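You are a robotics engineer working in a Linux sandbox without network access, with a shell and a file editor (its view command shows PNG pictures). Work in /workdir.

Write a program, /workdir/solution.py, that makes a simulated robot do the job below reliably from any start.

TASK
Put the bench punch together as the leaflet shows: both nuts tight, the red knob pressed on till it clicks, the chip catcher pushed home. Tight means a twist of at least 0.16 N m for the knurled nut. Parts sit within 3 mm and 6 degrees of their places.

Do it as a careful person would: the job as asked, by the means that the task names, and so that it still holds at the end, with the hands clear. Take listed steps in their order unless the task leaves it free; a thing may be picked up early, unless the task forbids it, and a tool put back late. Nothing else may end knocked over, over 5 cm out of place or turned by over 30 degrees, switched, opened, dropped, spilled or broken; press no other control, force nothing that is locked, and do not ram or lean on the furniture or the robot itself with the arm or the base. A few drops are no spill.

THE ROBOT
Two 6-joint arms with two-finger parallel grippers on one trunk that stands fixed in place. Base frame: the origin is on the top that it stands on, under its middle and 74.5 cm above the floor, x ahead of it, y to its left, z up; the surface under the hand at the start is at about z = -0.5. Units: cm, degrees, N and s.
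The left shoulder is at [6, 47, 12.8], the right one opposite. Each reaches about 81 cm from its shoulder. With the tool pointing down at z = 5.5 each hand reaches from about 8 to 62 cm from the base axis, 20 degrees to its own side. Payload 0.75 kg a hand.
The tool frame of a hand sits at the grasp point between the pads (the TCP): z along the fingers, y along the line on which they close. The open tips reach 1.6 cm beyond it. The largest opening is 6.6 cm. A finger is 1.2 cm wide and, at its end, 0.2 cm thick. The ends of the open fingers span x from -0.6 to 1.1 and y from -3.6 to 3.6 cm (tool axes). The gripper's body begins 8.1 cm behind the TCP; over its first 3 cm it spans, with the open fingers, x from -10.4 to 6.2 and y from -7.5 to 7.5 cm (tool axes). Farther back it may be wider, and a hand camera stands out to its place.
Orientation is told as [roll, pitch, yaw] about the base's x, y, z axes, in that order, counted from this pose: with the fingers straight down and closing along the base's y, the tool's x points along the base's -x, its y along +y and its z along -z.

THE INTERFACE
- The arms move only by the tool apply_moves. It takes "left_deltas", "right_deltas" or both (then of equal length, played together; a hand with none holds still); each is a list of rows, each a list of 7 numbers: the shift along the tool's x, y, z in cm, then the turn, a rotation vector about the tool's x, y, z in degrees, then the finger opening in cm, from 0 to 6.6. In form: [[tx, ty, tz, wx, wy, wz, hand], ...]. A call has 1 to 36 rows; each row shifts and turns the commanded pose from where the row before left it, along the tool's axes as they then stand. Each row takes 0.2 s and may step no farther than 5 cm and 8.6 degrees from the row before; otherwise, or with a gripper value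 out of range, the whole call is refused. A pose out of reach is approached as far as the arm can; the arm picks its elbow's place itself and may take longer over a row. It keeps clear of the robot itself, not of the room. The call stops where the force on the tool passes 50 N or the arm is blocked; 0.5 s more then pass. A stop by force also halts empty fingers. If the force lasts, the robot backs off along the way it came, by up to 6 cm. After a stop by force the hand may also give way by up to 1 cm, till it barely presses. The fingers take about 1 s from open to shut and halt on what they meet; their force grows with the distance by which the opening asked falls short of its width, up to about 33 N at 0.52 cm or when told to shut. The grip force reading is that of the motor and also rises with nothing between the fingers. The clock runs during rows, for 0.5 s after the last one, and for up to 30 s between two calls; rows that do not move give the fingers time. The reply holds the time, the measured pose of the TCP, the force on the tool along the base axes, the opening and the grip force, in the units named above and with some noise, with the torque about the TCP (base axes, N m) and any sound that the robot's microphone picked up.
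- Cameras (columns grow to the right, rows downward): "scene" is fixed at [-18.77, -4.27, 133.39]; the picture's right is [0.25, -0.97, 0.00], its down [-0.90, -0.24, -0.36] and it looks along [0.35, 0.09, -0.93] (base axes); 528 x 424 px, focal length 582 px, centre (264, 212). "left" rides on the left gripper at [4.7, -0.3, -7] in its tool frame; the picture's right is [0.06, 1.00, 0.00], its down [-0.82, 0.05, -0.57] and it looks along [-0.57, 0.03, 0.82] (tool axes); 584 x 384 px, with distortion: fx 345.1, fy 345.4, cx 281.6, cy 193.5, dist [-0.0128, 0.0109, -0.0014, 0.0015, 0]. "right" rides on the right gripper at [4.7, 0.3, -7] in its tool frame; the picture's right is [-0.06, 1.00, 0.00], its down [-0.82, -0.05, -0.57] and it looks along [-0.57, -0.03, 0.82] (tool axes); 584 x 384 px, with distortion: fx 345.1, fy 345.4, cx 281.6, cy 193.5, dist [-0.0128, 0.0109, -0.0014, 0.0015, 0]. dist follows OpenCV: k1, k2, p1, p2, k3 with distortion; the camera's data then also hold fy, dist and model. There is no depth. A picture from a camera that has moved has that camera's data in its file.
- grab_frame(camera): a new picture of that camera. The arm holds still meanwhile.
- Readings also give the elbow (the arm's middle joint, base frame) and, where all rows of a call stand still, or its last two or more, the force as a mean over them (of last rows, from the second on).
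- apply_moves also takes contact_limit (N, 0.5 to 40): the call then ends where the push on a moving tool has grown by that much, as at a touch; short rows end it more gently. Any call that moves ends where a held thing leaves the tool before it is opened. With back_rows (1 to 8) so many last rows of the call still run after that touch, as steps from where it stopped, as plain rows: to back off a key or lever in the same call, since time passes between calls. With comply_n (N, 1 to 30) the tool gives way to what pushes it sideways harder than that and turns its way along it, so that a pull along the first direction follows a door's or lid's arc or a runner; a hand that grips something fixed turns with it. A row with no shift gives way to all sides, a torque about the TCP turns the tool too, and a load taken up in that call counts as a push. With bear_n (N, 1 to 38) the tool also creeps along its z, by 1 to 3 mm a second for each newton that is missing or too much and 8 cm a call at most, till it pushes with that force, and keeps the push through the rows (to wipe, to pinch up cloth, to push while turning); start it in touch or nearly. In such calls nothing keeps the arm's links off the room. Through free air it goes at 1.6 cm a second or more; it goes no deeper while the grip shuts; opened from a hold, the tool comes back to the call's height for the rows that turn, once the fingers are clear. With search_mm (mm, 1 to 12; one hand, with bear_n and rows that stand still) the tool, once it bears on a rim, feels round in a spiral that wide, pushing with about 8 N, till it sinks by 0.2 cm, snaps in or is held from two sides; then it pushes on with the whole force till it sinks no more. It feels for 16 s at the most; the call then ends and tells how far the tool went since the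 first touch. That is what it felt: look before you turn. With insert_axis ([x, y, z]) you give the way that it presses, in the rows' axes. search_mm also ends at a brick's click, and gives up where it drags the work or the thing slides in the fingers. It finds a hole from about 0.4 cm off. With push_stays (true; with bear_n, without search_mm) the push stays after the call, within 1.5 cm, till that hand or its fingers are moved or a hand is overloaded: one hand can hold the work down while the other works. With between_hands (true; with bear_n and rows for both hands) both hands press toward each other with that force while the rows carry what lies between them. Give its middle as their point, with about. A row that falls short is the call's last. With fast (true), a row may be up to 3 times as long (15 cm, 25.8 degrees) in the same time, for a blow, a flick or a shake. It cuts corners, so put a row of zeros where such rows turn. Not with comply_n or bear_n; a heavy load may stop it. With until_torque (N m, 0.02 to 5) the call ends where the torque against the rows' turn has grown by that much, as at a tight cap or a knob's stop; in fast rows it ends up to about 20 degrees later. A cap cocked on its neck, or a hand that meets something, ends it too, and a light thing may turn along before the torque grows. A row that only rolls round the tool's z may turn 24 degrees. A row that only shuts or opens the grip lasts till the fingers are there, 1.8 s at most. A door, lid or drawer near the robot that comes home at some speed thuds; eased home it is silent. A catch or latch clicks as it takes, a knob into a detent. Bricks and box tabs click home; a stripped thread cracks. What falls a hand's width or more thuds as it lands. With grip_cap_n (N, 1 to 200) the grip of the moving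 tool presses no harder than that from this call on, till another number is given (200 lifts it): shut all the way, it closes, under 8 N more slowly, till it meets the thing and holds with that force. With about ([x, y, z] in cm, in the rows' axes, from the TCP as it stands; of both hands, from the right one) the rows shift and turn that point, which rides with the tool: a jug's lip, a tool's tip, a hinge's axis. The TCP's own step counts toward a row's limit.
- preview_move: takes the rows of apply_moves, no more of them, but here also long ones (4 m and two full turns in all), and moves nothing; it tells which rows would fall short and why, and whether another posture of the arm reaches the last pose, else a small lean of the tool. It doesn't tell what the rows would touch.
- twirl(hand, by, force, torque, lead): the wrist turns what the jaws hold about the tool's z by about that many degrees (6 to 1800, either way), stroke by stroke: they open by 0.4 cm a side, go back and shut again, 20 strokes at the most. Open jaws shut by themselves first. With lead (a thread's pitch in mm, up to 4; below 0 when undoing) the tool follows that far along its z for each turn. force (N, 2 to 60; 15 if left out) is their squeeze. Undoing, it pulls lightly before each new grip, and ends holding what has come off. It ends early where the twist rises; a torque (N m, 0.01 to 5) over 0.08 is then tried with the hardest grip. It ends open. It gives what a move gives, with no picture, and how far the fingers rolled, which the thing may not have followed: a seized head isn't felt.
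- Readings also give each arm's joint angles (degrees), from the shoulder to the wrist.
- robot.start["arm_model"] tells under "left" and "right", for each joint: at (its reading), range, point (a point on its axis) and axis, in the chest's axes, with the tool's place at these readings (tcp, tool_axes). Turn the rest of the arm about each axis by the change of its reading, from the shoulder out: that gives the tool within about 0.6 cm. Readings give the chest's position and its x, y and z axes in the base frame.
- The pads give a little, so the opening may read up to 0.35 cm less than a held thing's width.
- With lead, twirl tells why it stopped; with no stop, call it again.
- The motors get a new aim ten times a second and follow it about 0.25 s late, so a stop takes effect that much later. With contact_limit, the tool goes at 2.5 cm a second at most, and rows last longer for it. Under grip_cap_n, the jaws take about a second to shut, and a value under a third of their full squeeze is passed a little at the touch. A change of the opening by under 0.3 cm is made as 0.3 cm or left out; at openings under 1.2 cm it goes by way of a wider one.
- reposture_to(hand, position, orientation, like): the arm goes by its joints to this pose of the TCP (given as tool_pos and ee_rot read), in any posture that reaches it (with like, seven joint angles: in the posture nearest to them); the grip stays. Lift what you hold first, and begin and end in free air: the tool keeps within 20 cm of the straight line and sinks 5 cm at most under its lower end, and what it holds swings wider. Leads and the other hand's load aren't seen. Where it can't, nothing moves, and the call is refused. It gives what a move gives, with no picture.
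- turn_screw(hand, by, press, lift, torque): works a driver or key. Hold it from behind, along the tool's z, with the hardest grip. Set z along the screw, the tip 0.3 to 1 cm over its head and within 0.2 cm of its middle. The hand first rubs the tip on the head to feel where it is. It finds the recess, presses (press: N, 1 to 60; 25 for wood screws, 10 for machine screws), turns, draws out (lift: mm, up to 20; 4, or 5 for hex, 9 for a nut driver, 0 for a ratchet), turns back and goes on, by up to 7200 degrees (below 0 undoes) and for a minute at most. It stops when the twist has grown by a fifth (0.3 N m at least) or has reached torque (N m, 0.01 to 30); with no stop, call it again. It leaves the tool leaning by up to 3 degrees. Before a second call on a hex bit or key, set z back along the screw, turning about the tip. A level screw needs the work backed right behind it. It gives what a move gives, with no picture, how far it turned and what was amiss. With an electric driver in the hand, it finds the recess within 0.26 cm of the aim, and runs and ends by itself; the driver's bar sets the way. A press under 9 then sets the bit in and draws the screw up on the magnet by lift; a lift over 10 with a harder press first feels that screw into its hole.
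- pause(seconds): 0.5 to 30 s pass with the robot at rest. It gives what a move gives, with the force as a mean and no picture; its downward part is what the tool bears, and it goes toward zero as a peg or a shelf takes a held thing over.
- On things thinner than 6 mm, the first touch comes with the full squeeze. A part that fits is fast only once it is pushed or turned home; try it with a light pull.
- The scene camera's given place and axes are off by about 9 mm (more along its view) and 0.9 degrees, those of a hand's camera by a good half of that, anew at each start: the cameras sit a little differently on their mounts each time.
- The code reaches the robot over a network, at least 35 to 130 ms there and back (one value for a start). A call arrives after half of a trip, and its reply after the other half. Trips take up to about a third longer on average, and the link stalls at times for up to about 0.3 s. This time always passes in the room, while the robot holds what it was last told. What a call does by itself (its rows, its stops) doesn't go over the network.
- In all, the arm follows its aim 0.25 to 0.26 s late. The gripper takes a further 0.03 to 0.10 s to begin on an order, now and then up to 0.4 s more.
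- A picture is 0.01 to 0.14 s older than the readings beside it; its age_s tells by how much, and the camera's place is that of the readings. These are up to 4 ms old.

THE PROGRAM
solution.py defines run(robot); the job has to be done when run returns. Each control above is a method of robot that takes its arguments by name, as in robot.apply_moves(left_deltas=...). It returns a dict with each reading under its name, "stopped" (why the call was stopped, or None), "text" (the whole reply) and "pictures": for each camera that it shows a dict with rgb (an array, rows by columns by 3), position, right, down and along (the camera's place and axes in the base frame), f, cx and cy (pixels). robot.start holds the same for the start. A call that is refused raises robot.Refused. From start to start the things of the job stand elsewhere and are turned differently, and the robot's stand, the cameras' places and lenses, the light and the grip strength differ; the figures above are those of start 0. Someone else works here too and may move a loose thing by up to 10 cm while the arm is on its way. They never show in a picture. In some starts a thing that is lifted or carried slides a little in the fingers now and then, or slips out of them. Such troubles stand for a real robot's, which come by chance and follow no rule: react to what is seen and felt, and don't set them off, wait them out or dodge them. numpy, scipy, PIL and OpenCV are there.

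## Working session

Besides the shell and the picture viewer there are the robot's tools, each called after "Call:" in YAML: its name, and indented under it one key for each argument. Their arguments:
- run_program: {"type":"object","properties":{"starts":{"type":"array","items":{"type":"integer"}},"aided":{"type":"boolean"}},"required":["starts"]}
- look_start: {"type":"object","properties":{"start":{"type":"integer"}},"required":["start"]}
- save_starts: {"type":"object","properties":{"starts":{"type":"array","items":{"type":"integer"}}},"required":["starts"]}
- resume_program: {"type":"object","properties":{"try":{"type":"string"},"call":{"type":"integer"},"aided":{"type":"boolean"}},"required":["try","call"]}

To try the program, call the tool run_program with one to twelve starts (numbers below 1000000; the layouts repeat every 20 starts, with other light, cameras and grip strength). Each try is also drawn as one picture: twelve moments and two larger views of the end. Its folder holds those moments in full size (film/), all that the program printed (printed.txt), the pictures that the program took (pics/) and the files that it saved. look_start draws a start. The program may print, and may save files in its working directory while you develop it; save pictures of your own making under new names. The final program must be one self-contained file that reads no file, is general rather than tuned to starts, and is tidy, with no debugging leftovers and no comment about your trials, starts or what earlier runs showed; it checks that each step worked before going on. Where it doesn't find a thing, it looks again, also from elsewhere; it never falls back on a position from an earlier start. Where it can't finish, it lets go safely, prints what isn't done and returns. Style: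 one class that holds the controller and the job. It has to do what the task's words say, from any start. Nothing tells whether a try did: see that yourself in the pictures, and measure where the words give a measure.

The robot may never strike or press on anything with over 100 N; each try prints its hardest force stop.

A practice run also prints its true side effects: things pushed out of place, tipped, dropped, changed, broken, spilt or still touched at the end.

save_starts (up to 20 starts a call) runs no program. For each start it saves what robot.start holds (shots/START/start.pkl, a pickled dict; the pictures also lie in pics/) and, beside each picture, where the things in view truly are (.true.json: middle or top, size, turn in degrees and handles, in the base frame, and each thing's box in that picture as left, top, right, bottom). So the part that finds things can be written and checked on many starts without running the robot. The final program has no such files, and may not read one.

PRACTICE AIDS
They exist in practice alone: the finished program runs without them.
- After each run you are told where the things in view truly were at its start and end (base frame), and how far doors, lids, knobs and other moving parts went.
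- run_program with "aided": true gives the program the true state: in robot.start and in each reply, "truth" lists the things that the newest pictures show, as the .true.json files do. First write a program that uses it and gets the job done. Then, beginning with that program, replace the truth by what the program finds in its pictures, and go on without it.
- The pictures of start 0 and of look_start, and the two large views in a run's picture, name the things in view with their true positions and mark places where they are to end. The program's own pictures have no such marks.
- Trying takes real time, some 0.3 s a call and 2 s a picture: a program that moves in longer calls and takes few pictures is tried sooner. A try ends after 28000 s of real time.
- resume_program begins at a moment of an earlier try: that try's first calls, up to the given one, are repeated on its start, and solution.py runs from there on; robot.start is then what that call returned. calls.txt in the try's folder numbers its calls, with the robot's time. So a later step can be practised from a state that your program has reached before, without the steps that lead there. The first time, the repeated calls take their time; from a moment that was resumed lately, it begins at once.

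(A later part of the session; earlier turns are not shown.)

```bash
cd /workdir && cat src/h_hand.py
```

```text
    # ------------------------------------------------------------------------ planning grips

    def grips_for(self, part):
        """The ways in which either hand can hold a part, with what it costs to move it and to fit it so.

        A nut is best held along its axis. The catcher is best held leaning back, which leaves room for the other hand,
        and with the camera facing the slot.
        """
        for hand, (point, width, spins, slant) in itertools.product(self.hands, HOLDS[part.kind]):
            spheres = gripper_spheres(width + LEEWAY, inv(hand.mount)[:3, 3])
            usual = point == HOLDS[part.kind][0][0]
            handling = (REGRIP / 2 + 0.6 * (not usual) + 2 * (spins is ENDWISE)
                        + norm(hand.chain.shoulder - part.pose[:3, 3]) / 200)
            pitches = sorted({*span(slant, 10), *span(7.5 * (part.kind == "nut" and usual), 2.5)})
            for spin, pitch in itertools.product(spins, pitches):
                twirls = part.kind == "nut" and usual and abs(pitch) <= 10
                fitting = twirls * (pitch / 2) ** 2 if usual and (twirls or part.kind != "nut") else np.inf
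                pose = shift(PADS * [not twirls, 1, 1]) @ turn(EY, 180 + pitch) @ spin @ inv(shift(point))
                if (distance_to(part.shape, apply(inv(pose), spheres[:, :3])) - spheres[:, 3]).min() > 0.2:
                    crowding = (part.kind == "catcher") * ((0.5 - pose[2, 1]) ** 2 * 25 + 1.5 * (pose[0, 1] > 0))
                    yield Record(hand=hand, pose=pose, width=width, handling=handling, fitting=fitting + crowding)

    def posture_cost(self, hand, tool):
        joints = self.solve(hand, tool) if tool[2, 2] < -0.58 else None
        if joints is None:
            return np.inf
        return (0.1 + (angle_between(tool[:3, 2], -EZ) / 40) ** 2 + 3 * tool[2, 1] ** 2 + 0.3 * (joints[5] / 170) ** 2
                + sum(np.abs(joints - old).max() < 12 for old in hand.tried))

    def hold_cost(self, part, grip, tool, away):
        """How cramped it is to hold a part with the tool at a pose and to shift it by away; infinite if impossible."""
        hand = grip.hand
        path = [self.solve(hand, pose) for pose in (tool, tool @ shift(0, 0, -1.5), tool @ shift(0, 0, -3),
                                                    shift(away / 2) @ tool, shift(away) @ tool)]
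        if any(joints is None for joints in path):
            return np.inf
        room = self.clearances(hand, path[:1], grip.width, ignore=[part])[0]
        if room.min() > 0:
            room = np.minimum(room, self.clearances(hand, path, grip.width + LEEWAY, ignore=[part]).min(0))
        wanted = 0.4 + 0.07 * (1.5 - gripper_spheres(grip.width, inv(hand.mount)[:3, 3])[:, 2])
        margin = min((room[:len(wanted)] / wanted).min(), room[len(wanted):].min() / 2, 1)
        stretch = max(0, 55 - min(joints[2] for joints in path)) / 20
        if margin < 0 or self.fouls_stand(hand, path[0], grip.width + LEEWAY):
            return np.inf
        return 4 * (1 - margin) ** 2 + stretch ** 2 + 20 * max(0, stretch - 1)

    def cramp(self, hand, tool, away):
        return self.hold_cost(hand.held, Record(hand=hand, width=hand.girth), tool, away)

    def handiest(self, part, options, away):
        """Of some ways (grip, tool pose) to hold a part, the one with the easiest posture and the most room."""
        best = (np.inf, None)
        for cost, grip, tool in sorted(((grip.fitting + self.posture_cost(grip.hand, tool), grip, tool)
                                        for grip, tool in options), key=lambda option: option[0]):
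            if cost < best[0]:
                best = min(best, (cost + self.hold_cost(part, grip, tool, away), (grip, tool)), key=lambda option: option[0])
        if best[1] is None:
            raise RuntimeError("there is no room for the hand at the %s" % part.kind)
        return best[1]

    def best_turned(self, hand, poses, away):
        """Of some poses for the held part, turned in any way that leaves it looking the same, the handiest."""
        grip = Record(hand=hand, width=hand.girth, fitting=0)
        tools = [tool for pose in poses for tool in pose @ SYMMETRIES[hand.held.kind] @ inv(hand.grip)]
        return self.handiest(hand.held, [(grip, tool) for tool in tools], away)[1] @ hand.grip

    def free_places(self, part):
        """Poses on bare spots of the table where a part can be set down, to be taken anew or by the other hand.

        A pin may topple off its tip, so it is stood up only to get it out of the hand.
        """
        grid = lattice(np.arange(9, 44, 2), span(34, 2), [self.table])
        attitudes = [turn(EZ, yaw) @ turn(EY, 90 * (part.kind in ROUND)) for yaw in range(0, 360, 30)]
        if part.kind in ROUND:
            attitudes += [turn(EY, 180)] + [np.eye(4)] * (part.kind != "pin" or part.pose is None)
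        for attitude in attitudes:
            rest = resting(part.shape, attitude)
            points = apply(rest, part.shape.points)
            points = points[np.unique(np.round(points[:, :2] / 1.2), axis=0, return_index=True)[1]]
            room = self.room_at((grid[:, None] + points).reshape(-1, 3), [part]).reshape(len(grid), -1).min(1)
            for y in (-22, -6, 6, 22):
                worth = np.minimum(room, 5) - 0.3 * norm(grid[:, :2] - [15, y], axis=1) - 100 * (room < 1.6)
                yield shift(grid[worth.argmax()]) @ rest

    def way_out(self, step):
        """From the deepest place to which a part has to be led back to where it is first offered up."""
        return self.base.pose[:3, :3] @ (step.entry * [1, 1.1, 1] - step.short) + 1.8 * EZ

    def plan(self, part, step):
        """The first move of the easiest series that takes a part to its step's place or, with no step, to a bare spot.

        Poses of the part and grips are the nodes of a graph. Its links are first priced by posture alone, and are
        checked for room only when they lie on the best way.
        """
        self.park(*self.hands)
        grips, links = list(self.grips_for(part)), {}
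        poses = [part.pose, *self.free_places(part)] + ([self.base.pose @ shift(step.short) @ step.seat] if step else [])
        for (i, pose), (j, grip) in itertools.product(enumerate(poses), enumerate(grips, len(poses))):
            final = bool(step) and pose is poses[-1]
            extra, away = (grip.fitting, self.way_out(step)) if final else (grip.handling, LIFT)
            options = [Record(cost=extra + self.posture_cost(grip.hand, tool), tool=tool, grip=grip, away=away, final=final,
                              checked=False) for tool in pose @ SYMMETRIES[part.kind] @ inv(grip.pose) if tool[2, 2] < -0.58]
            if options:
                links[i, j] = sorted(options, key=lambda option: option.cost)
        costs = np.full((len(poses) + len(grips),) * 2, np.inf)
        for link, options in links.items():
            costs[link] = options[0].cost
        while True:
            totals, before = dijkstra(costs, directed=False, indices=0, return_predecessors=True)
            nodes = [len(poses) - 1 if step else 1 + totals[1:len(poses)].argmin()]
            if np.isinf(totals[nodes[0]]):
                return None
            while nodes[0]:
                nodes.insert(0, before[nodes[0]])
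            way = [(min(pair), max(pair)) for pair in zip(nodes, nodes[1:])]
            link = next((link for link in way[-1:] + way if not links[link][0].checked), None)
            if link is None:
                take, put = links[way[0]][0], links[way[1]][0]
                log("plan", part.kind, totals[nodes[-1]] - REGRIP / 2, *["%s%d:%.1f" % (links[l][0].grip.hand.name[0], angle_between(links[l][0].tool[:3, 2], -EZ), links[l][0].cost) for l in way], put.tool[:2, 3])  #dbg
                return Record(cost=totals[nodes[-1]], grip=take.grip, tool=take.tool,
                              goal=put.tool @ put.grip.pose, final=put.final)
            option = links[link][0]
            option.cost, option.checked = option.cost + self.hold_cost(part, option.grip, option.tool, option.away), True
            links[link].sort(key=lambda option: option.cost)
            costs[link] = links[link][0].cost

    # ------------------------------------------------------------------------ handling

    def grasp(self, part, grip, tool):
        hand = grip.hand
        hand.tried.append(self.reach(hand, tool))
        hand.girth, hand.opening = grip.width, grip.width + LEEWAY
        self.park(self.other(hand))
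        self.travel(hand, self.reach(hand, tool @ shift(0, 0, -3)))
        found = self.fit(part, [self.look(hand)], part.pose, [0.2, 0.2, 0.02, 0.2, 0.2, 0.1 if part.kind in ROUND else 1],
                         (10, 6, 4, 2, 2), tool @ shift(PADS))
        log("  before grip", found.share, found.count, to_twist(inv(tool) @ found.pose @ inv(part.pose) @ tool))  #dbg
        if found.share < 0.3:
            raise RuntimeError("the %s is no longer where it was seen" % part.kind)
        tool = found.pose @ inv(part.pose) @ tool
        part.pose = tool @ grip.pose
        self.sneak(hand, tool, -1.5 * tool[:3, 2])
        self.clasp(hand, part)
        hand.grip[1, 3] = grip.pose[1, 3]
        return hand

    def clasp(self, hand, part):
        self.set_opening(hand, 0)
        log("  gripped", part.kind, hand.width, hand.girth)  #dbg
        hand.held, hand.grip, part.pose = part, inv(self.tool(hand)) @ part.pose, None
        if not self.has_hold(hand):
            self.let_go(hand)
            raise RuntimeError("the fingers missed the %s" % part.kind)

    def pick(self, part, move):
        hand = self.grasp(part, move.grip, move.tool)
        self.glide(hand, shift(LIFT) @ self.tool(hand), 0.4)
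        self.check_grip(hand, self.look(hand))

    def has_hold(self, hand):
        return -0.5 < hand.width - hand.girth < 0.2

    def check_grip(self, hand, view):
        """See how the part sits between the fingers. A spring's coils look too much alike for that."""
        part, tool = hand.held, inv(self.camera(view)) @ hand.mount
        if not self.has_hold(hand):
            raise RuntimeError("the %s has slipped" % part.kind)
        if part.kind == "spring":
            return
        poses = [tool @ about(PADS, turn(EY, pitch)) @ hand.grip for pitch in span(24, 4)]
        offsets = lattice(span(0.8, 0.08), span(0.16, 0.08), span(0.9, 0.1)) @ tool[:3, :3].T
        guesses = [tool @ hand.grip] + [pose for _, pose in self.match(part.shape, [view], poses, offsets, 3, 150)[:2]]
        stayed, *slid = [self.fit(part, [view], guess, [0.2, 0.1, 0.1, 1.5, 5, 1], (10, 6, 4, 2, 2), tool @ shift(PADS))
                         for guess in guesses]
        doubt = 0.18 if part.kind == "catcher" else 0.05
        found = max(slid + [stayed], key=lambda fit: fit.share * (fit.count > 0.7 * stayed.count) + doubt * (
            (fit is stayed) - norm(to_twist(inv(stayed.pose) @ fit.pose) * np.repeat([1, 0.05], 3))))
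        log("  in hand", part.kind, found.share, found.count, found is stayed, to_twist(inv(tool @ shift(PADS)) @ found.pose @ inv(hand.grip) @ shift(PADS)))  #dbg
        if found.share > 0.3:
            hand.grip = inv(tool) @ found.pose

    def release(self, hand, leeway):
        part, hand.held, hand.bound_for = hand.held, None, []
        part.pose = self.tool(hand) @ hand.grip
        self.set_opening(hand, hand.girth + leeway)

    def let_go(self, hand):
        self.release(hand, LEEWAY)
        self.glide(hand, self.tool(hand) @ shift(0, 0, -3), 0.5)

    def carry(self, hand, pose):
        self.travel(hand, self.reach(hand, pose @ inv(hand.grip)))

    def put_down(self, hand, pose):
        self.carry(hand, shift(0, 0, 2.5) @ pose)
        self.check_grip(hand, self.look(hand))
        self.glide(hand, shift(0, 0, 0.6) @ pose @ inv(hand.grip), 0.4)
        self.glide(hand, shift(0, 0, -0.15) @ pose @ inv(hand.grip), 0.1, touching=True)
        self.let_go(hand)

    def set_aside(self, part):
        move = self.inspect(part) and self.plan(part, None)
        if move:
            self.pick(part, move)
            self.put_down(move.grip.hand, move.goal)
            self.inspect(part)
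        return bool(move)

    def fetch(self, step):
        """Get a part into a hand that can fit it, setting it down and taking it anew if need be."""
        part = None
        for _ in range(10):
            if part is None:
                self.search(step.kind)
                part = min(self.lying(step.kind), key=lambda loose: (
                    norm(middle_of(loose) - self.base.pose[:3, 3]) / 10 - loose.pose[2, 2] + 5 * (loose.merit <= SURE)))
            if not self.inspect(part):
                part = None
                continue
            move = self.plan(part, step)
            if move is None:
                neighbours = [other for other in self.lying(*ROUND, *FLAT) if other is not part]
                neighbours.sort(key=lambda other: distance_to(other.shape, apply(inv(other.pose), [middle_of(part)]))[0])
                if not any(self.set_aside(other) for other in neighbours[:2]):
                    break
                continue
            self.pick(part, move)
            if move.final:
                return move.grip.hand
            self.put_down(move.grip.hand, move.goal)
        raise RuntimeError("no way was found to hold the %s" % step.kind)
```

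```bash
cd /workdir && cat src/i_job.py
```

```text
    # ------------------------------------------------------------------------ fitting parts

    def gauge(self, hand, seat):
        """Look at the held part and the base together; returns the part's place as this arm finds it here."""
        view = self.look(hand)
        self.check_grip(hand, view)
        view.load = self.load_of(hand)
        return self.track_base([view]) @ seat

    def gaps(self, hand, place):
        """Where the spots that have to fit are, seen from where they belong."""
        spots = mating_spots(hand.held.kind)
        return apply(inv(place) @ self.tool(hand) @ hand.grip, spots) - spots

    def height(self, hand, place):
        return self.gaps(hand, place)[:, 2].max()

    def lower(self, hand, place, height, pace=0.08):
        """Take the held part straight down to a height over its place, or until something stops it."""
        drop = self.gaps(hand, place)[:, 2].mean() - height
        self.glide(hand, shift(-drop * place[:3, 2]) @ self.tool(hand), pace, touching=True)
        log("  down", height, self.gaps(hand, place))  #dbg

    def feel_round(self, hand):
        """Have the robot feel round for the hole. That leaves its aim unknown, until a stop at a touch resets it."""
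        if self.send(hand, [hand.aim] * 3, True, bear_n=4, search_mm=4, insert_axis=(-self.tool(hand)[2, :3]).tolist()):
            aims = [self.reach(hand, shift(0, 0, -0.1 * row) @ forward(hand.chain, hand.aim)) for row in range(1, 21)]
            self.send(hand, aims, True, contact_limit=0.5)

    def mate(self, hand, seat, entry):
        """Offer the held part up to its hole or post, a little differently each time, until it sinks in."""
        kind, misses, taken = hand.held.kind, [], hand.grip
        depth, hover = {"spring": (0.2, 1.8), "nut": (0.2, 1.8), "pin": (0.45, 3.6)}.get(kind, (0.4, 1.8))

        def sunk():
            return np.clip(np.median(misses or entry), entry, entry + 0.25) - self.height(hand, place)

        def astray():
            return norm(self.gaps(hand, place)[:, :2], axis=1).max()

        self.carry(hand, self.base.pose @ seat @ shift(0, 0, entry + hover))
        place = self.gauge(hand, seat)
        if kind == "pin":
            self.sneak(hand, place @ shift(0, 0, entry + 2.4) @ inv(hand.grip), 0.6 * EZ)
            self.lower(hand, place, entry + 1.2)
        for attempt in range(6 if kind == "spring" else 12):
            aside = turn(EZ, 137 * attempt)[:3, 0] * 0.04 * np.sqrt(attempt)
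            tool = place @ shift(aside + (entry + 0.4) * EZ) @ inv(hand.grip)
            if attempt and angle_between(taken[:3, 2], hand.grip[:3, 2]) > 8 and self.cramp(hand, tool, EZ) > 4:
                raise RuntimeError("the %s has turned too far in the fingers" % kind)
            self.sneak(hand, tool, (0.6 if kind == "pin" else 1.0) * EZ)
            log("  hover", attempt, self.gaps(hand, place) - entry * EZ)  #dbg
            self.lower(hand, place, entry - 0.8)
            if kind != "spring" and 0 < sunk() < depth + 0.1 and astray() < 0.35:
                self.lower(hand, place, entry - 1.2, 0.2)
            on_rim = sunk() > -0.4 and astray() < 0.7 and (sunk() < 0.7 * depth or astray() > 0.35)
            if attempt % 2 and kind in ROUND and on_rim:
                misses.append(self.height(hand, place))
                self.feel_round(hand)
            place = self.gauge(hand, seat)
            log("  seen", self.gaps(hand, place) - entry * EZ, dbg.truth(self, kind))  #dbg
            if sunk() > depth and astray() < (0.35 if kind == "spring" else 0.6):
                return place
            misses.append(self.height(hand, place))
            self.glide(hand, shift(0, 0, 0.9) @ self.tool(hand), 0.3)
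        raise RuntimeError("the %s would not go in" % kind)

    def slide_down(self, hand, seat, place):
        """Take a part that has entered down to its place, wiggling it over the posts' shoulders and wherever it binds.

        If one end has caught, the part is set level again.
        """
        kind, shoulder, setbacks, bound = hand.held.kind, SHOULDER_Z - seat[2, 3], 0, False
        while (height := self.height(hand, place)) > SEATED + 0.03 * setbacks:
            if setbacks > 8 or height + seat[2, 3] > POST_Z:
                raise RuntimeError("the %s sticks" % kind)
            above, askew = kind in FLAT and height > shoulder - 0.3, np.ptp(self.gaps(hand, place)[:, 2]) > 0.6
            goal = min(height, shoulder) if askew and above else height - 0.3 if askew else max(height - 1.3, -0.35)
            wiggle = 0.8 * (above or askew or bound)
            self.glide(hand, place @ shift(0, 0, goal) @ inv(hand.grip), 0.04 if wiggle else 0.2,
                       wiggle=wiggle, touching=True)
            log("  slide", goal, self.gaps(hand, place))  #dbg
            if wiggle or self.height(hand, place) > max(SEATED, height - 0.5):
                place = self.gauge(hand, seat)
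                log("  bound?", self.gaps(hand, place), dbg.truth(self, hand.held.kind))  #dbg
            bound = self.height(hand, place) > height - 0.4
            setbacks += bound

    def tighten(self, hand, twist):
        """Turn on by small steps; True once the nut stands the given twist."""
        self.bear(hand, -8 * EZ)
        for _ in range(9):
            self.roll(hand, hand.aim[5] + 0.8, 1)
            log("  twist", -self.tool(hand)[:3, 2] @ self.reply[hand.name + "_moment"], hand.aim[5], hand.read[5])  #dbg
            if -self.tool(hand)[:3, 2] @ self.reply[hand.name + "_moment"] > twist + WRIST_FRICTION:
                return True
        return False

    def screw_down(self, hand, place):
        """Turn the nut down stroke by stroke until it stands well over the twist asked for, as far as the pads allow."""
        twist = 2.2 * TIGHT
        for _ in range(15):
            pose = self.tool(hand) @ hand.grip
            self.bear(hand, -5 * EZ)
            stuck = not self.roll(hand, 160, 9, until_torque=0.12)
            tight = stuck and self.tighten(hand, twist)
            self.bear(hand, 0 * EZ)
            hand.grip = inv(self.tool(hand)) @ pose
            self.check_grip(hand, self.look(hand))
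            log("  stroke", self.gaps(hand, place), dbg.truth(self, "nut"))  #dbg
            if tight and self.height(hand, place) < 0.45:
                return
            twist = max(twist - 0.3 * TIGHT * stuck, 1.3 * TIGHT)
            self.wind_back(hand, hand.held)
        raise RuntimeError("the nut did not come tight")

    def wind_back(self, hand, nut):
        """Open, turn the wrist back well clear of the bar, and take the nut anew with the wrist's axis along the post."""
        self.release(hand, 1.6)
        if apply(self.tool(hand), TIPS)[2] < self.table + SHOULDER_Z + 0.7:
            self.glide(hand, shift(0, 0, 1.5) @ self.tool(hand), 0.3)
        self.roll(hand, -168, 23)
        for tolerance in (0.18, 0.22, 0.26):
            tool = self.tool(hand)
            pads = apply(tool, PADS * [0.1, 1, 1])
            error = pads - apply(nut.pose, 0.9 * EZ)
            log("  back", error, angle_between(tool[:3, 2], -EZ))  #dbg
            if norm([*error * [1, 1, 0.6], 0.12 * angle_between(tool[:3, 2], -EZ)]) < tolerance:
                break
            self.sneak(hand, shift(-error) @ about(pads, swing(tool[:3, 2], -EZ)) @ tool, 0.6 * EZ)
        self.clasp(hand, nut)

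    def draw_near(self):
        """Shift and turn the base a little, by its fence, if no arm reaches over a post with its fingers straight down."""
        def spare(pose):
            wrists = apply(pose, mating_spots("bar") + (POST_Z + 3.8 + self.hands[0].chain.hand) * EZ)
            return np.max([hand.chain.upper + hand.chain.fore - norm(wrists - hand.chain.shoulder, axis=1)
                           for hand in self.hands], axis=0).min()

        def cost(pose):
            moved = inv(self.home) @ pose
            return (norm(moved[:2, 3]) / 4) ** 3 + abs(heading(moved[:, 0]) / 26) ** 3 + max(0, 3.2 - spare(pose)) ** 2 / 8

        base, feet = self.base, self.base.shape.points[::6]
        for _ in range(4):
            if spare(base.pose) > 1.8:
                return
            goals = sorted((base.pose @ shift(x, y, 0) @ turn(EZ, yaw)
                            for x, y, yaw in lattice(span(3, 0.5), span(3, 0.5), span(20, 2))), key=cost)
            goal = min(goals[:150], key=lambda pose: cost(pose) - min(self.room_at(apply(pose, feet), [base]).min(), 0.7))
            if any(self.set_aside(part) for part in self.lying(*ROUND)
                   if distance_to(base.shape, apply(inv(goal) @ part.pose, part.shape.points)).min() < 1.2):
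                continue
            grips = [(grip, base.pose @ inv(grip.pose)) for grip in self.grips_for(base)]
            hand = self.grasp(base, *self.handiest(base, grips, (goal - base.pose)[:3, 3]))
            log("draw", spare(goal), to_twist(inv(self.home) @ goal), hand.name)  #dbg
            for _ in range(2):
                rest = (goal - self.tool(hand) @ hand.grip)[:3, 3] * [1, 1, 0]
                self.glide(hand, goal @ inv(hand.grip), 0.12, touching=True, force=2 * rest / max(norm(rest), 1))
            self.bear(hand, 0 * EZ)
            self.let_go(hand)
            self.track_base(self.survey(hand, [base.pose[:2, 3]]), 4)
            log("drawn", spare(base.pose), to_twist(inv(self.home) @ base.pose))  #dbg

    def touch(self, thing, hand, points):
        """Set the shut fingertips down on one of some points of a thing, as near its middle as is handy."""
        options = [(Record(hand=hand, width=0, fitting=(point[0] / 5.5) ** 2),
                    shift(spot + 0.6 * EZ) @ self.stance(hand, spot, *angles) @ shift(-TIPS))
                   for point, spot in zip(points, apply(thing.pose, points))
                   for angles in itertools.product(range(0, 36, 7), span(24, 12), span(150, 30))]
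        _, tool = self.handiest(None, options, 0.5 * EZ)
        hand.tried.append(self.reach(hand, tool))
        self.set_opening(hand, 0)
        self.travel(hand, self.reach(hand, tool @ shift(0, 0, -3)))
        self.sneak(hand, tool, -tool[:3, 2])
        self.glide(hand, shift(0, 0, -1) @ tool, 0.15, touching=True)
        return hand

    def lift_off(self, hand):
        self.bear(hand, 0 * EZ)
        self.glide(hand, shift(0, 0, 0.6) @ self.tool(hand) @ shift(0, 0, -3), 0.3)

    def press_knob(self, knob):
        """Press on the knob, harder and harder, until it clicks."""
        hand = self.nearer_hand(middle_of(knob))
        self.park(self.other(hand))
        self.touch(knob, hand, [knob.shape.high[2] * EZ])
        for force in (10, 18, 24, 28, 32, 36, 40):
            if self.clicked() or not self.bear(hand, -force * EZ):
                break
        self.lift_off(hand)
        if not self.clicked():
            raise RuntimeError("the knob did not click")

    def clicked(self):
        return "snap" in self.heard or "click" in self.heard

    def drive(self, hand, pose, way, most):
        """Take the held part one way to a pose in short steps; where it sticks, push ever harder, up to most N.

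        The other hand bears on the base and pushes against it. Near the pose the push grows only once more, and it
        ends where the base gives way.
        """
        tool, helper = pose @ inv(hand.grip), self.other(hand)
        force, braced, short = 0, self.tool(helper), (tool - self.tool(hand))[:3, 3] @ way
        while short > 0.3 and force <= most and norm(apply(self.tool(helper) - braced, TIPS)) < 1:
            joints = self.reach(hand, shift(-max(short - 0.9, 0) * way) @ tool)
            self.lean(hand, self.aim_beyond(hand, joints, force * way),
                      brace=self.aim_beyond(helper, self.joints(helper), -HOLD_DOWN * EZ - min(2 + force, 20) * way))
            before, short = short, (tool - self.tool(hand))[:3, 3] @ way
            log("  drive", force, short, (self.tool(hand) - tool)[:3, 3] + short * way, np.array(self.reply[hand.name + "_wrist_force"]), apply(self.tool(helper) - braced, TIPS) @ self.base.pose[:3, :3], np.array(self.reply[helper.name + "_wrist_force"]))  #dbg
            if short < 1.2:
                most = min(most, force + 3)
            force += 3 * (short > before - 0.3)
        if force:
            self.lean(hand, self.aim_beyond(hand, self.joints(hand), 0 * way),
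                      brace=self.aim_beyond(helper, self.joints(helper), -0.7 * HOLD_DOWN * EZ))

    def slide_in(self, hand, step, entered):
        """Push the catcher into its tight slot as far as this grip allows, while the other hand holds the base down.

        It comes with its far end dipped, so that this end keeps to the slot's floor.
        """
        dipped = shift(step.entry) @ about(hand.held.shape.high[1] * EY, turn(EX, -5))
        if not entered:
            self.carry(hand, self.base.pose @ step.seat @ shift(0, -0.8, 1.5) @ dipped)
        place = self.gauge(hand, step.seat)
        way = place[:3, 1]
        short = next((share for share in (0, 0.5)
                      if self.cramp(hand, place @ shift(share * step.short) @ inv(hand.grip), -way) < 2.5), 1)
        goal = place @ shift(short * step.short if short else 0.7 * EY)
        hand.bound_for = [self.reach(hand, goal @ inv(hand.grip))]
        helper = self.touch(self.base, self.other(hand), [(x, 3.85, DECK_Z) for x in span(10.5, 3.5)])
        log("  helper", short, apply(inv(self.base.pose) @ self.tool(helper), TIPS))  #dbg
        for attempt in range(4 if self.bear(helper, -0.5 * HOLD_DOWN * EZ) else 0):
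            if attempt or not entered:
                self.sneak(hand, place @ shift(0, -0.5, 0.7) @ dipped @ inv(hand.grip), 0.7 * EZ)
                for ahead, up in ((0.9, 0.6), (1.1, 0.5), (1.2, -0.4 - 0.1 * attempt)):
                    self.glide(hand, place @ shift(0, ahead, up) @ dipped @ inv(hand.grip), 0.15, touching=True)
                self.drive(hand, place @ shift(0, 2.4, -0.6) @ dipped, way, 3)
            if self.gaps(hand, place)[0, 1] > step.entry[1] + 0.8:
                self.drive(hand, goal, way, 27)
            log("  slid", to_twist(inv(place) @ self.tool(hand) @ hand.grip), self.look(hand) and dbg.truth(self, "catcher"))  #dbg
            if self.gaps(hand, place)[0, 1] > step.entry[1] + 2.6:
                return self.lift_off(helper)
            self.drive(hand, place @ shift(step.entry - 0.8 * EY), -way, 21)
            if self.has_entered("catcher", self.tool(hand) @ hand.grip, step):
                break
            self.glide(hand, shift(0, 0, 2) @ self.tool(hand), 0.3, touching=True)
            place = self.gauge(hand, step.seat)
        self.lift_off(helper)
        raise RuntimeError("the catcher would not go in")

    # ------------------------------------------------------------------------ the job

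    def has_entered(self, kind, pose, step):
        """Whether a part at a pose is caught on the posts or in the slot that lead to a step's place."""
        local, way = inv(self.base.pose @ step.seat) @ pose, unit(step.entry)
        depth = norm(step.entry) - (apply(local, mating_spots(kind)) @ way).max()
        return (kind == step.kind and local[2, 2] > 0.97 and CAUGHT_AT.get(kind, np.inf) < depth < norm(step.entry) + 1.2
                and norm(np.cross(local[:3, 3], way)) < (0.7 if kind in ROUND else 2.0))

    def confirm(self, part, step):
        """Look whether a part that was let go sits at its place; if not, note where it is on the way there."""
        hand, views = self.nearer_hand(middle_of(part)), []
        for _ in range(3):
            views += self.close_view(hand, part, views)
            if len(views) > 1:
                place = self.track_base(views, 3) @ step.seat
                found = self.trace(part, place, step.entry, views)
                off = norm(apply(found.pose - place, part.shape.middle))
                log("confirm", part.kind, found.share, found.merit, off, to_twist(inv(place) @ found.pose), dbg.truth(self, part.kind))  #dbg
                if found.share > 0.45 and off < 0.3 and angle_between(found.pose[:3, 2], place[:3, 2]) < 6:
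                    part.pose = self.base.pose @ step.seat
                    return True
        if len(views) > 1 and found.merit > 4:
            part.pose, part.step = found.pose, None
        else:
            self.lose(part, middle_of(part))
        return False

    def trace(self, part, place, entry, views):
        """The best fit of a part at its place or anywhere along the way there."""
        offsets = np.outer(np.linspace(-0.2, 1.1, 60), entry)[:, None] + lattice(span(0.3, 0.15), span(0.3, 0.15))
        play = 0.2 if part.kind == "catcher" else 5
        poses = [place @ turn(EX, roll) @ turn(EY, pitch) for roll, pitch, _ in lattice(span(play, play), span(play, play))]
        guesses = [pose for _, pose in self.match(part.shape, views, poses, offsets.reshape(-1, 3) @ place[:3, :3].T, 3)[:4]]
        seated, *others = [self.fit(part, views, pose, [0.2] * 3 + [play, play, 2 if part.kind in FLAT else 0.01])
                           for pose in [place] + guesses]
        log("  trace", *["%.0f:%.1f" % (fit.merit, norm(apply(fit.pose - place, part.shape.middle))) for fit in [seated] + others])  #dbg
        return max([seated] + others, key=lambda fit: 1.25 * fit.merit + 2 if fit is seated else fit.merit)

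    def insert(self, step, entered):
        """Bring a part to a step's place and let it go there; one that has already entered is taken as it sits."""
        goal = self.base.pose @ shift(step.short) @ step.seat
        if entered:
            self.park(*self.hands)
            options = [(grip, tool) for grip in self.grips_for(entered)
                       for tool in entered.pose @ SYMMETRIES[step.kind] @ inv(grip.pose)]
            hand = self.grasp(entered, *self.handiest(entered, options, (self.base.pose @ step.seat - entered.pose)[:3, 3]))
            turned = min(goal @ SYMMETRIES[step.kind], key=lambda pose: norm(pose - self.tool(hand) @ hand.grip))
        else:
            hand, self.heard = self.fetch(step), ""
            turned = self.best_turned(hand, [goal], self.way_out(step))
        part, hand.grip = hand.held, hand.grip @ inv(turned) @ goal
        if step.kind == "catcher":
            self.slide_in(hand, step, entered)
        else:
            place = self.gauge(hand, step.seat) if entered else self.mate(hand, step.seat, norm(step.entry))
            if step.kind == "nut":
                self.screw_down(hand, place)
            else:
                self.slide_down(hand, step.seat, place)
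        self.let_go(hand)
        return part

    def caught_part(self, step):
        return next((part for part in self.lying(step.kind) if self.has_entered(part.kind, part.pose, step)), None)

    def do_step(self, step):
        part = self.caught_part(step)
        if step.kind in ("bush", "guide") and not part:
            self.draw_near()
        if not part or step.kind != "knob":
            part = self.insert(step, part)
        if step.kind == "knob":
            self.press_knob(part)
        if not self.confirm(part, step):
            raise RuntimeError("the %s does not sit right" % step.kind)
        self.tick_off(step, part)

    def tick_off(self, step, part):
        part.step = step.number
        for hand in self.hands:
            hand.tried = []
        log("DONE", step.number, step.kind)  #dbg

    def free_hands(self, step):
        """Get both hands empty and clear: a part that has entered stays, any other is laid on the table."""
        for hand in self.hands:
            part = hand.held
            if part and hand.width < hand.girth / 3:
                hand.held = None
                self.lose(part, self.tool(hand)[:3, 3])
            elif part and (part is self.base or self.has_entered(part.kind, self.tool(hand) @ hand.grip, step)):
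                self.let_go(hand)
            if self.clearances(hand, [self.joints(hand)], hand.width, self.load_of(hand)).min() < 1:
                self.glide(hand, shift(LIFT) @ self.tool(hand), 0.4)
            if hand.held:
                hand.girth = hand.girth if self.has_hold(hand) else hand.width + 0.1
                self.put_down(hand, self.best_turned(hand, self.free_places(part), LIFT))

    def take_stock(self, step):
        """After a mishap, make sure of the base, of a part that may have slid or fallen into place, and of bare springs."""
        part = self.caught_part(step)
        self.track_base(self.survey(self.nearer_hand(self.base.pose[:3, 3]), [self.base.pose[:2, 3]]), 12)
        place, part = self.base.pose @ step.seat, part or self.caught_part(step)
        spot = self.last_seen.get(step.kind, place[:3, 3] * (self.missing(step.kind) > 0))
        if not part and norm((spot - place[:3, 3])[:2]) < 3 + norm(step.entry[:2]):
            part = make_thing(step.kind, merit=2 * SURE) if step.kind in ROUND else self.all_of(step.kind)[0]
            self.forget(part)
            self.things.append(part)
            part.pose = place @ shift(step.entry)
        if part and self.confirm(part, step) and step.kind not in ("nut", "knob"):
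            self.tick_off(step, part)
        for spring in self.fitted():
            if spring.kind == "spring" and spring.step + len(PAIR) in [due.number for due in self.open_steps()]:
                self.confirm(spring, STEPS[spring.step])

    def open_steps(self):
        return [step for step in STEPS if all(thing.step != step.number for thing in self.things)]

    def work(self):
        """Take the leaflet's steps in order; a step that goes wrong is begun anew, a few times."""
        failures, mishap = [0] * len(STEPS), None
        while self.open_steps() and max(failures) < TRIES:
            step = mishap or self.open_steps()[0]
            try:
                if mishap:
                    self.free_hands(step)
                    self.take_stock(step)
                else:
                    self.do_step(step)
                mishap = None
            except self.troubles as trouble:
                log("TROUBLE", step.number, trouble if type(trouble) is RuntimeError else dbg.trace())  #dbg
                mishap, self.cause = step, trouble
                failures[step.number] += 1

    def wind_up(self):
        """Leave both hands empty and clear of the work."""
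        for _ in range(TRIES):
            try:
                if self.open_steps():
                    self.free_hands(self.open_steps()[0])
                self.park(*self.hands)
                return
            except self.troubles as trouble:
                log("WIND UP", dbg.trace())  #dbg
                self.cause = self.cause or trouble

    def assemble(self):
        try:
            self.learn_bench()
            self.home = self.base.pose
            self.work()
        except self.troubles as trouble:
            log("GAVE UP", dbg.trace())  #dbg
            self.cause = trouble
        self.wind_up()
        if self.open_steps():
            print("Stopped, as %s. Not fitted: %s." % (self.cause, ", ".join(step.kind for step in self.open_steps())))
        else:
            print("The bench punch is together.")


def run(robot):
    PunchAssembler(robot).assemble()
```

```bash
cd /workdir && cat src/f_move.py; cat dev/t_cramp.py; ls dev; cat dev/sub.py
```

```text
class PunchAssembler:
    """Drives both arms and puts the bench punch together."""

    def __init__(self, robot):
        self.robot, self.cause, self.home = robot, None, None
        self.troubles = (RuntimeError, LookupError, ValueError, robot.Refused)
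        self.hands = [Record(name=name, chain=make_chain(robot.start, name), offsets=np.zeros(6), play=-SAG,
                             sag=SAG, opening=OPEN, held=None, tried=[], bound_for=[]) for name in SIDES]
        self.things = [make_thing(kind) for kind in SHAPES if kind not in ROUND]
        self.base = self.all_of("base")[0]
        self.sightings, self.last_seen, self.heard = [], {}, ""
        self.table = -0.5
        self.take_readings(robot.start)
        for hand in self.hands:
            hand.aim = hand.read.copy()
            hand.told_mount = inv(camera_pose(robot.start["pictures"][hand.name])) @ forward(hand.chain, hand.read)
            hand.mount = hand.finger_mount = hand.told_mount

    def all_of(self, *kinds):
        return [thing for thing in self.things if thing.kind in kinds]

    # ------------------------------------------------------------------------ talking to the robot

    def take_readings(self, reply):
        self.reply = reply
        self.heard += str(reply.get("heard", ""))
        for hand in self.hands:
            rotation = Rotation.from_euler("xyz", reply[hand.name + "_ee_rot"], degrees=True).as_matrix()
            joints = np.array(reply[hand.name + "_joint angles"])[hand.chain.used] * hand.chain.signs
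            finer = inverse(hand.chain, frame(rotation, reply[hand.name + "_tool_pos"]) @ FINGERS_DOWN)
            hand.read = finer if finer is not None and np.abs(finer - joints).max() < 2 else joints
            hand.width = reply[hand.name + "_width"]

    def joints(self, hand):
        return hand.read + hand.offsets

    def tool(self, hand):
        return forward(hand.chain, self.joints(hand))

    def other(self, hand):
        return self.hands[self.hands[0] is hand]

    def rows_through(self, hand, aims):
        """Rows that lead through the aims, which are joint angles as the motors count them."""
        pose, rows = forward(hand.chain, hand.aim), []
        for aim in aims:
            goal = forward(hand.chain, aim)
            step = to_twist(inv(pose) @ goal)
            widest = 23.5 if norm(step[:5]) < 1e-7 else 8.4
            for left in range(int(max(norm(step[:3]) / 4.8, norm(step[3:]) / widest)) + 1, 0, -1):
                following = blend(pose, goal, 1 / left)
                rows.append([*np.round(to_twist(inv(pose) @ following), 6).tolist(), float(hand.opening)])
                pose = following
            hand.play, hand.aim = np.clip(hand.play + aim - hand.aim, -FRICTION_LAG, FRICTION_LAG), np.array(aim)
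        return rows

    def send(self, hand, aims, touching=False, brace=None, **options):
        """Take an arm through its aims, and the other one meanwhile to the aim brace; False if they were stopped.

        A joint lags its aim by its play within the friction, which follows from the aims, and by its sag under
        weight, which is learned from every move in free air. A stop takes the strain off both arms.
        """
        rows, partner = self.rows_through(hand, aims), self.other(hand)
        moves = {hand.name + "_deltas": rows}
        if brace is not None:
            moves[partner.name + "_deltas"] = self.rows_through(
                partner, [*np.linspace(partner.aim, brace, len(rows))[1:], brace])
        for first in range(0, len(rows), 36):
            batch = {name: deltas[first:first + 36] for name, deltas in moves.items()}
            self.take_readings(self.robot.apply_moves(**batch, **options))
            if self.reply["stopped"] or "out of reach" in self.reply["text"]:
                for arm in self.hands if self.reply["stopped"] else [hand]:
                    arm.aim, arm.sag, arm.play = arm.read.copy(), SAG, -SAG
                return False
        if not touching:
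            hand.sag = hand.aim - hand.read - hand.play
        return True

    def set_opening(self, hand, opening):
        hand.opening = float(np.clip(opening, 0, OPEN))
        self.send(hand, [hand.aim] * 2)

    # ------------------------------------------------------------------------ reach and clearance

    def solve(self, hand, pose):
        """Joint angles for a pose of the tool, or None unless it lies comfortably within reach."""
        joints = inverse(hand.chain, pose)
        if joints is None or joints[2] < 30 or joints[4] < 12 or abs(joints[3]) > 110:
            return None
        read = joints - hand.offsets
        return joints if np.all((read > hand.chain.limits[:, 0] + 4) & (read < hand.chain.limits[:, 1] - 4)) else None

    def arm_spheres(self, hand, joints, spheres):
        frames = link_frames(hand.chain, joints)
        links = [frames[a][:3, 3] + share * (frames[a + 1][:3, 3] - frames[a][:3, 3])
                 for a, share in ((2, 0.8), (2, 0.6), (2, 0.4), (2, 0.2), (2, 0))]
        return np.vstack([apply(frames[-1], spheres[:, :3]), links]), np.r_[spheres[:, 3], [4.0] * len(links)]

    def clearances(self, hand, path, opening, load=None, ignore=()):
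        """For each set of joint angles, the room around each sphere of the arm and of a load (thing, grip)."""
        spheres = gripper_spheres(opening, inv(hand.mount)[:3, 3])
        if load:
            points = load[0].shape.points
            points = apply(load[1], points[::1 + len(points) // 90])
            spheres = np.vstack([spheres, np.c_[points, np.zeros(len(points))]])
        placed = [self.arm_spheres(hand, joints, spheres) for joints in path]
        centres, radii = np.vstack([centre for centre, _ in placed]), placed[0][1]
        room = np.minimum(centres[:, 2] - self.table, self.room_at(centres, ignore))
        partner = self.other(hand)
        for joints in [self.joints(partner), *partner.bound_for]:
            others, sizes = self.arm_spheres(partner, joints, gripper_spheres(partner.width, inv(partner.mount)[:3, 3]))
            room = np.minimum(room, (cdist(centres, others) - sizes).min(1) - ARM_GAP)
        return room.reshape(len(path), -1) - radii

    def room_at(self, points, ignore=()):
        """Distance from points to the robot's stand and all things known to lie about."""
        room = distance_to(STAND, points)
        for thing in self.things:
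            if thing.pose is not None and not any(thing is skipped for skipped in ignore):
                local = apply(inv(thing.pose), points)
                near = np.all((local > thing.shape.low - 8) & (local < thing.shape.high + 8), axis=1)
                if near.any():
                    room[near] = np.minimum(room[near], distance_to(thing.shape, local[near]))
        return room

    def fouls_stand(self, hand, joints, opening):
        """Whether the robot would stop short of a posture so as to keep clear of its own body."""
        centres, radii = self.arm_spheres(hand, joints, gripper_spheres(opening, inv(hand.mount)[:3, 3]))
        if (distance_to(STAND, centres) - radii).min() > 4:
            return False
        poses = [forward(hand.chain, aim)
                 for aim in np.linspace(hand.aim, joints - hand.offsets + [0, 0, 0.7, 0, -0.7, 0], 6)]
        rows = [[*to_twist(inv(a) @ b).tolist(), float(min(opening, OPEN))] for a, b in zip(poses, poses[1:])]
        return " %d (row" % len(rows) in self.robot.preview_move(**{hand.name + "_deltas": rows})["text"]

    def load_of(self, hand):
        return (hand.held, hand.grip) if hand.held else None

    # ------------------------------------------------------------------------ moving

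    def raised(self, hand, joints, height):
        """Joint angles with the tool at least so high above the table, drawn in where the reach needs it."""
        pose = forward(hand.chain, joints)
        rise = self.table + height - pose[2, 3]
        if rise <= 0:
            return joints
        inward = unit((hand.chain.shoulder - pose[:3, 3]) * [1, 1, 0])
        for pull in (0, 0.15, 0.3, 0.5):
            higher = self.solve(hand, shift(rise * (EZ + pull * inward)) @ pose)
            if higher is not None and np.abs(higher - joints).max() < 90:
                return higher
        return joints - np.eye(6)[1] * rise / max(norm(pose[:3, 3] - hand.chain.shoulder), 30) / DEG

    def drawn_back(self, hand, joints, distance):
        """Joint angles with the tool drawn back along its fingers, where the reach allows it."""
        behind = self.solve(hand, forward(hand.chain, joints) @ shift(0, 0, -distance))
        return behind if behind is not None and np.abs(behind - joints).max() < 45 else joints

    def leg(self, hand, a, b, pace):
        """Joint angles from a to b in rows of at most about pace cm, easing in and out."""
        ends = [forward(hand.chain, joints)[:3, 3] for joints in (a, (a + b) / 2, b)]
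        length = max(norm(np.diff(ends, axis=0), axis=1).sum(), 0.4 * np.abs(b - a).max())
        shares = np.linspace(0, 1, int(1.3 * length / pace + np.sqrt(length / pace)) + 2)[1:]
        return [a + (b - a) * (share - 0.8 * np.sin(2 * np.pi * share) / (2 * np.pi)) for share in shares]

    def route(self, hand, goal):
        """Corner points of the lowest way to the goal that keeps clear of everything, or None."""
        start, best = self.joints(hand), (-np.inf, None)
        for back, detour, height in sorted(itertools.product((0, 7), range(6), (0, 7, 11, 15, 19, 23, 28)),
                                           key=lambda way: (way[1] > 1, way[0], way[2])):
            first, last = self.drawn_back(hand, start, back), self.drawn_back(hand, goal, back)
            a, b = self.raised(hand, first, height), self.raised(hand, last, height)
            folded = self.raised(hand, (a + b) / 2 + [0, -18, 26, 0, -8, 0], height)
            midway = (a, folded, np.r_[a[:5], b[5]], np.r_[b[:5], a[5]], np.r_[folded[:5], b[5]],
                      self.parked(hand))[detour]
            corners = [start, first, a, midway, b, last, goal]
            path = [start] + [joints for a, b in zip(corners, corners[1:]) for joints in self.leg(hand, a, b, 2.0)]
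            room = self.clearances(hand, path, hand.width, self.load_of(hand)).min(1)
            gone = np.r_[0, np.cumsum(np.abs(np.diff(path, axis=0)).max(1))]
            wanted = np.minimum(TRAVEL_GAP, np.minimum(room[0] + 0.04 * gone, room[-1] + 0.04 * (gone[-1] - gone)) - 0.1)
            spare = (room - wanted).min()
            if spare >= 0:
                return corners
            if np.all(room > np.minimum(wanted - 0.3, 0.9)):
                best = max(best, (spare, corners), key=lambda option: option[0])
        return best[1]

    def travel(self, hand, goal):
        """Take a clear way to the goal. A sag far from the usual means that the robot has shifted its own aim."""
        drift = hand.sag - np.clip(hand.sag, SAG - 0.7, SAG + 0.7)
        hand.aim, hand.sag = hand.aim - drift, hand.sag - drift
        corners = self.route(hand, goal)
        if corners is None:
            raise RuntimeError("no clear way for the %s arm" % hand.name)
        path = [joints for a, b in zip(corners, corners[1:]) if np.abs(b - a).max() > 1e-6
                for joints in self.leg(hand, a, b, 2.8 if hand.held else 3.8)]
        if path and not self.follow(hand, path):
            raise RuntimeError("the %s arm was stopped on its way" % hand.name)

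    def parked(self, hand):
        return np.array([12 * SIDES[hand.name], -22, 105, 0, 90, np.clip(self.joints(hand)[5], -90, 90)])

    def park(self, *hands):
        for hand in hands:
            if np.abs(self.joints(hand) - self.parked(hand))[:3].max() > 5:
                self.travel(hand, self.parked(hand))

    def strain(self, hand, force):
        """How far the soft joints must be aimed beyond where they are for the fingertips to push by a force (N)."""
        wrench = np.r_[force, np.cross(self.tool(hand)[:3, :3] @ PADS, force)] / 100
        return wrench @ jacobian(hand.chain, self.joints(hand)) / STIFFNESS

    def follow(self, hand, path, force=(0, 0, 0), wiggle=0, **options):
        """Take the joints through true angles, allowing for their sag and friction and for a force to push with.

        Meanwhile the wrist may wiggle by some degrees.
        """
        aims, play, last, strain = [], hand.play, self.joints(hand), self.strain(hand, force)
        for row, joints in enumerate(path, 1 - len(path)):
            way = np.clip((joints - last) / 0.12, -1, 1)
            play = play + way ** 2 * (np.sign(way) * FRICTION_LAG - play)
            last = np.where(np.abs(way) == 1, joints, last)
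            aims.append(joints - hand.offsets + hand.sag + play + strain + wiggle * np.sin(row * WIGGLE_RATES))
        return self.send(hand, aims + aims[-1:], **options)

    def reach(self, hand, pose):
        """Joint angles for a pose of the tool, which leans outward about its fingertips if the arm is too short."""
        side = unit(np.cross(pose[:3, 3] - hand.chain.shoulder, EZ))
        for lean in np.arange(0, 25, 0.5):
            joints = inverse(hand.chain, about(apply(pose, PADS), turn(side, lean)) @ pose)
            if joints is not None and joints[2] > 22:
                return joints
        raise RuntimeError("a place is out of the %s arm's reach" % hand.name)

    def glide(self, hand, pose, pace=1.0, **options):
        """Move the tool straight from where it truly is to a pose, by pace cm a row."""
        here = self.tool(hand)
        count = int(norm(to_twist(inv(here) @ pose) * np.repeat([1, 0.1], 3)) / pace) + 1
        return self.follow(hand, [self.reach(hand, blend(here, pose, (row + 1) / count)) for row in range(count)], **options)

    def sneak(self, hand, pose, away):
        """Come to a pose exactly: from a little way off, with every joint turning one way only, in ever shorter steps."""
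        goal, sag = self.reach(hand, pose), hand.sag
        way = goal - self.reach(hand, shift(away) @ pose)
        way = np.where(way < 0, -1, 1) * np.maximum(np.abs(way), RUN_UP)
        self.follow(hand, np.linspace(self.joints(hand), goal - 1.3 * way, 4)[1:])
        for stage, share in enumerate((0.75, 0.3, 0, 0)):
            start = self.joints(hand)
            rest = goal - share * way - start
            if stage == 3 and (self.tool(hand) - pose)[:3, 3] @ unit(away) < 0.13:
                break
            ahead = rest * way <= 0
            lag = np.where(ahead, hand.play, np.sign(way) * FRICTION_LAG) + hand.sag - hand.offsets
            aims = list(np.linspace(start, start + rest * ~ahead, 6)[1:] + lag)
            self.send(hand, aims + aims[-1:], touching=stage == 3)
            if (self.tool(hand) - forward(hand.chain, goal - share * way))[:3, 3] @ unit(away) > 0.8 + share:
                hand.sag = sag
                self.glide(hand, shift(away) @ self.tool(hand))
                raise RuntimeError("the %s hand met something" % hand.name)
        log("    sneak", stage, apply(self.tool(hand) - pose, PADS), (self.joints(hand) - goal) * np.sign(way))  #dbg

    def roll(self, hand, angle, pace, **options):
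        """Turn the wrist alone to an angle, by pace degrees a row."""
        rows = int(abs(angle - hand.aim[5]) / pace) + 1
        return self.send(hand, np.linspace(hand.aim, np.r_[hand.aim[:5], angle], rows + 1)[1:], True, **options)

    def aim_beyond(self, hand, joints, force):
        """The aim at which the fingertips push by a force (N, base axes) once the joints are at the given angles."""
        lag = joints - self.joints(hand) + self.strain(hand, force)
        return hand.read + hand.sag + lag + np.clip(lag, -FRICTION_LAG, FRICTION_LAG)

    def lean(self, hand, aim, **options):
        return self.send(hand, [*np.linspace(hand.aim, aim, 6)[1:], aim], touching=True, **options)

    def bear(self, hand, force):
        """Stay in place and push by a force; False if the fingertips found nothing firm."""
        before = self.tool(hand)
        self.lean(hand, self.aim_beyond(hand, self.joints(hand), force))
        log("  bear", force, np.array(self.reply[hand.name + "_wrist_force"]), (self.tool(hand) - before)[:3, 3])  #dbg
        return norm((self.tool(hand) - before)[:3, 3]) < 1
from v import *
import dbg,time
G=src();globals().update(G)
A,c,C=at('052_start138',334,G);A.park=lambda *h:None;A.fouls_stand=lambda *a:False;dbg._S['echo']=False
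for h in A.hands: h.read=A.parked(h)-h.offsets
stuck=A.lying('pin')[0];A.forget(*A.lying(*ROUND))
def graspable(p):
    ops=[(A.posture_cost(g.hand,t),g,t) for g in GR[p.kind] for t in p.pose@SYMMETRIES[p.kind]@inv(g.pose) if t[2,2]<-0.58]
    for cst,g,t in sorted(ops,key=lambda o:o[0]):
        if cst<np.inf:
            sp=gripper_spheres(g.width+LEEWAY,inv(g.hand.mount)[:3,3]);q=apply(t,sp[:,:3])
            if (np.minimum(A.room_at(q),q[:,2]-A.table)-sp[:,3]).min()>0 and A.hold_cost(p,g,t,LIFT)<np.inf: return True
    return False
GR={k:[g for g in A.grips_for(make_thing(k,stuck.pose)) if g.hand.name=='right'] for k in ROUND}
print('stuck pin',graspable(stuck))
rng=np.random.default_rng(0);board=A.all_of('parts board')[0]
for kind,tilt in (('pin',81),('spring',90),('bush',64),('bush',90),('bush',0),('nut',0),('nut',180),('nut',90),('spring',0),('knob',0)):
    n=bad=0;o=[]
    while n<30:
        p=make_thing(kind);xy=np.array([rng.uniform(14,46),rng.uniform(-42,-8),0])
        p.pose=shift(xy[0],xy[1],A.floor_at(xy[None])[0])@resting(p.shape,turn(EZ,rng.uniform(0,360))@turn(EY,tilt))
        if A.floor_at(xy[None])[0]>A.table+0.85: continue
        q=apply(p.pose,p.shape.points);r=A.room_at(q+0.05*EZ)
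        side=min(A.room_at(q+[dx,dy,0.05]).min() for dx,dy in((.25,0),(-.25,0),(0,.25),(0,-.25)))
        if r.min()<0 or side>0: continue
        n+=1
        if not graspable(p): bad+=1;o.append(np.round(xy[:2]).astype(int).tolist())
    print(kind,tilt,bad,'/',n,o,flush=True)
__pycache__
ba.py
ba0.py
ba1.py
ba2.py
body.py
cal0.py
dbg.py
err.py
err2.py
fake.py
fing.py
fr.py
fr2.py
fr3.py
helix.py
helix2.py
helix3.py
helix4.py
helix5.py
helix6.py
lg.sh
lib0.py
log.txt
mask.py
meas.py
meas2.py
mk_insp.py
mk_spr.py
moved.py
oh.py
ov.py
path.py
pics.py
prev.py
rg.sh
sub.py
t.py
t_108.py
t_108b.py
t_108c.py
t_108d.py
t_att.py
t_base.py
t_cal.py
t_cal2.py
t_calls.py
t_cat.py
t_cramp.py
t_fake.py
t_fric.py
t_gap.py
t_gat.py
t_grain.py
t_grain2.py
t_grain3.py
t_grip.py
t_help.py
t_id.py
t_insp.py
t_j.py
t_lag.py
t_lat.py
t_mouth.py
t_near.py
t_pics.py
t_pin.py
t_pitch.py
t_plan.py
t_push.py
t_reach.py
t_rel.py
t_route.py
t_sag.py
t_sag2.py
t_see.py
t_seen.py
t_seen2.py
t_seen3.py
t_spr.py
t_spr2.py
t_spr3.py
t_st.py
t_stand.py
t_stiff.py
t_stiff2.py
t_sur.py
t_time.py
t_trk.py
t_trk2.py
t_x.py
v.py
x_aid.py
x_cat.py
x_data.py
x_feel.py
x_full.py
x_led.py
x_nut.py
x_one.py
x_prev.py
x_rec.py
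x_res.py
x_short.py
x_sw.py
def sub(f,a,b):
    f='/workdir/'+f;s=open(f).read();assert s.count(a)==1,(f,a,s.count(a));open(f,'w').write(s.replace(a,b))
def between(f,a,b,new):
    f='/workdir/'+f;s=open(f).read();i=s.index(a);j=s.index(b,i) if b else len(s);open(f,'w').write(s[:i]+new+s[j:])
```

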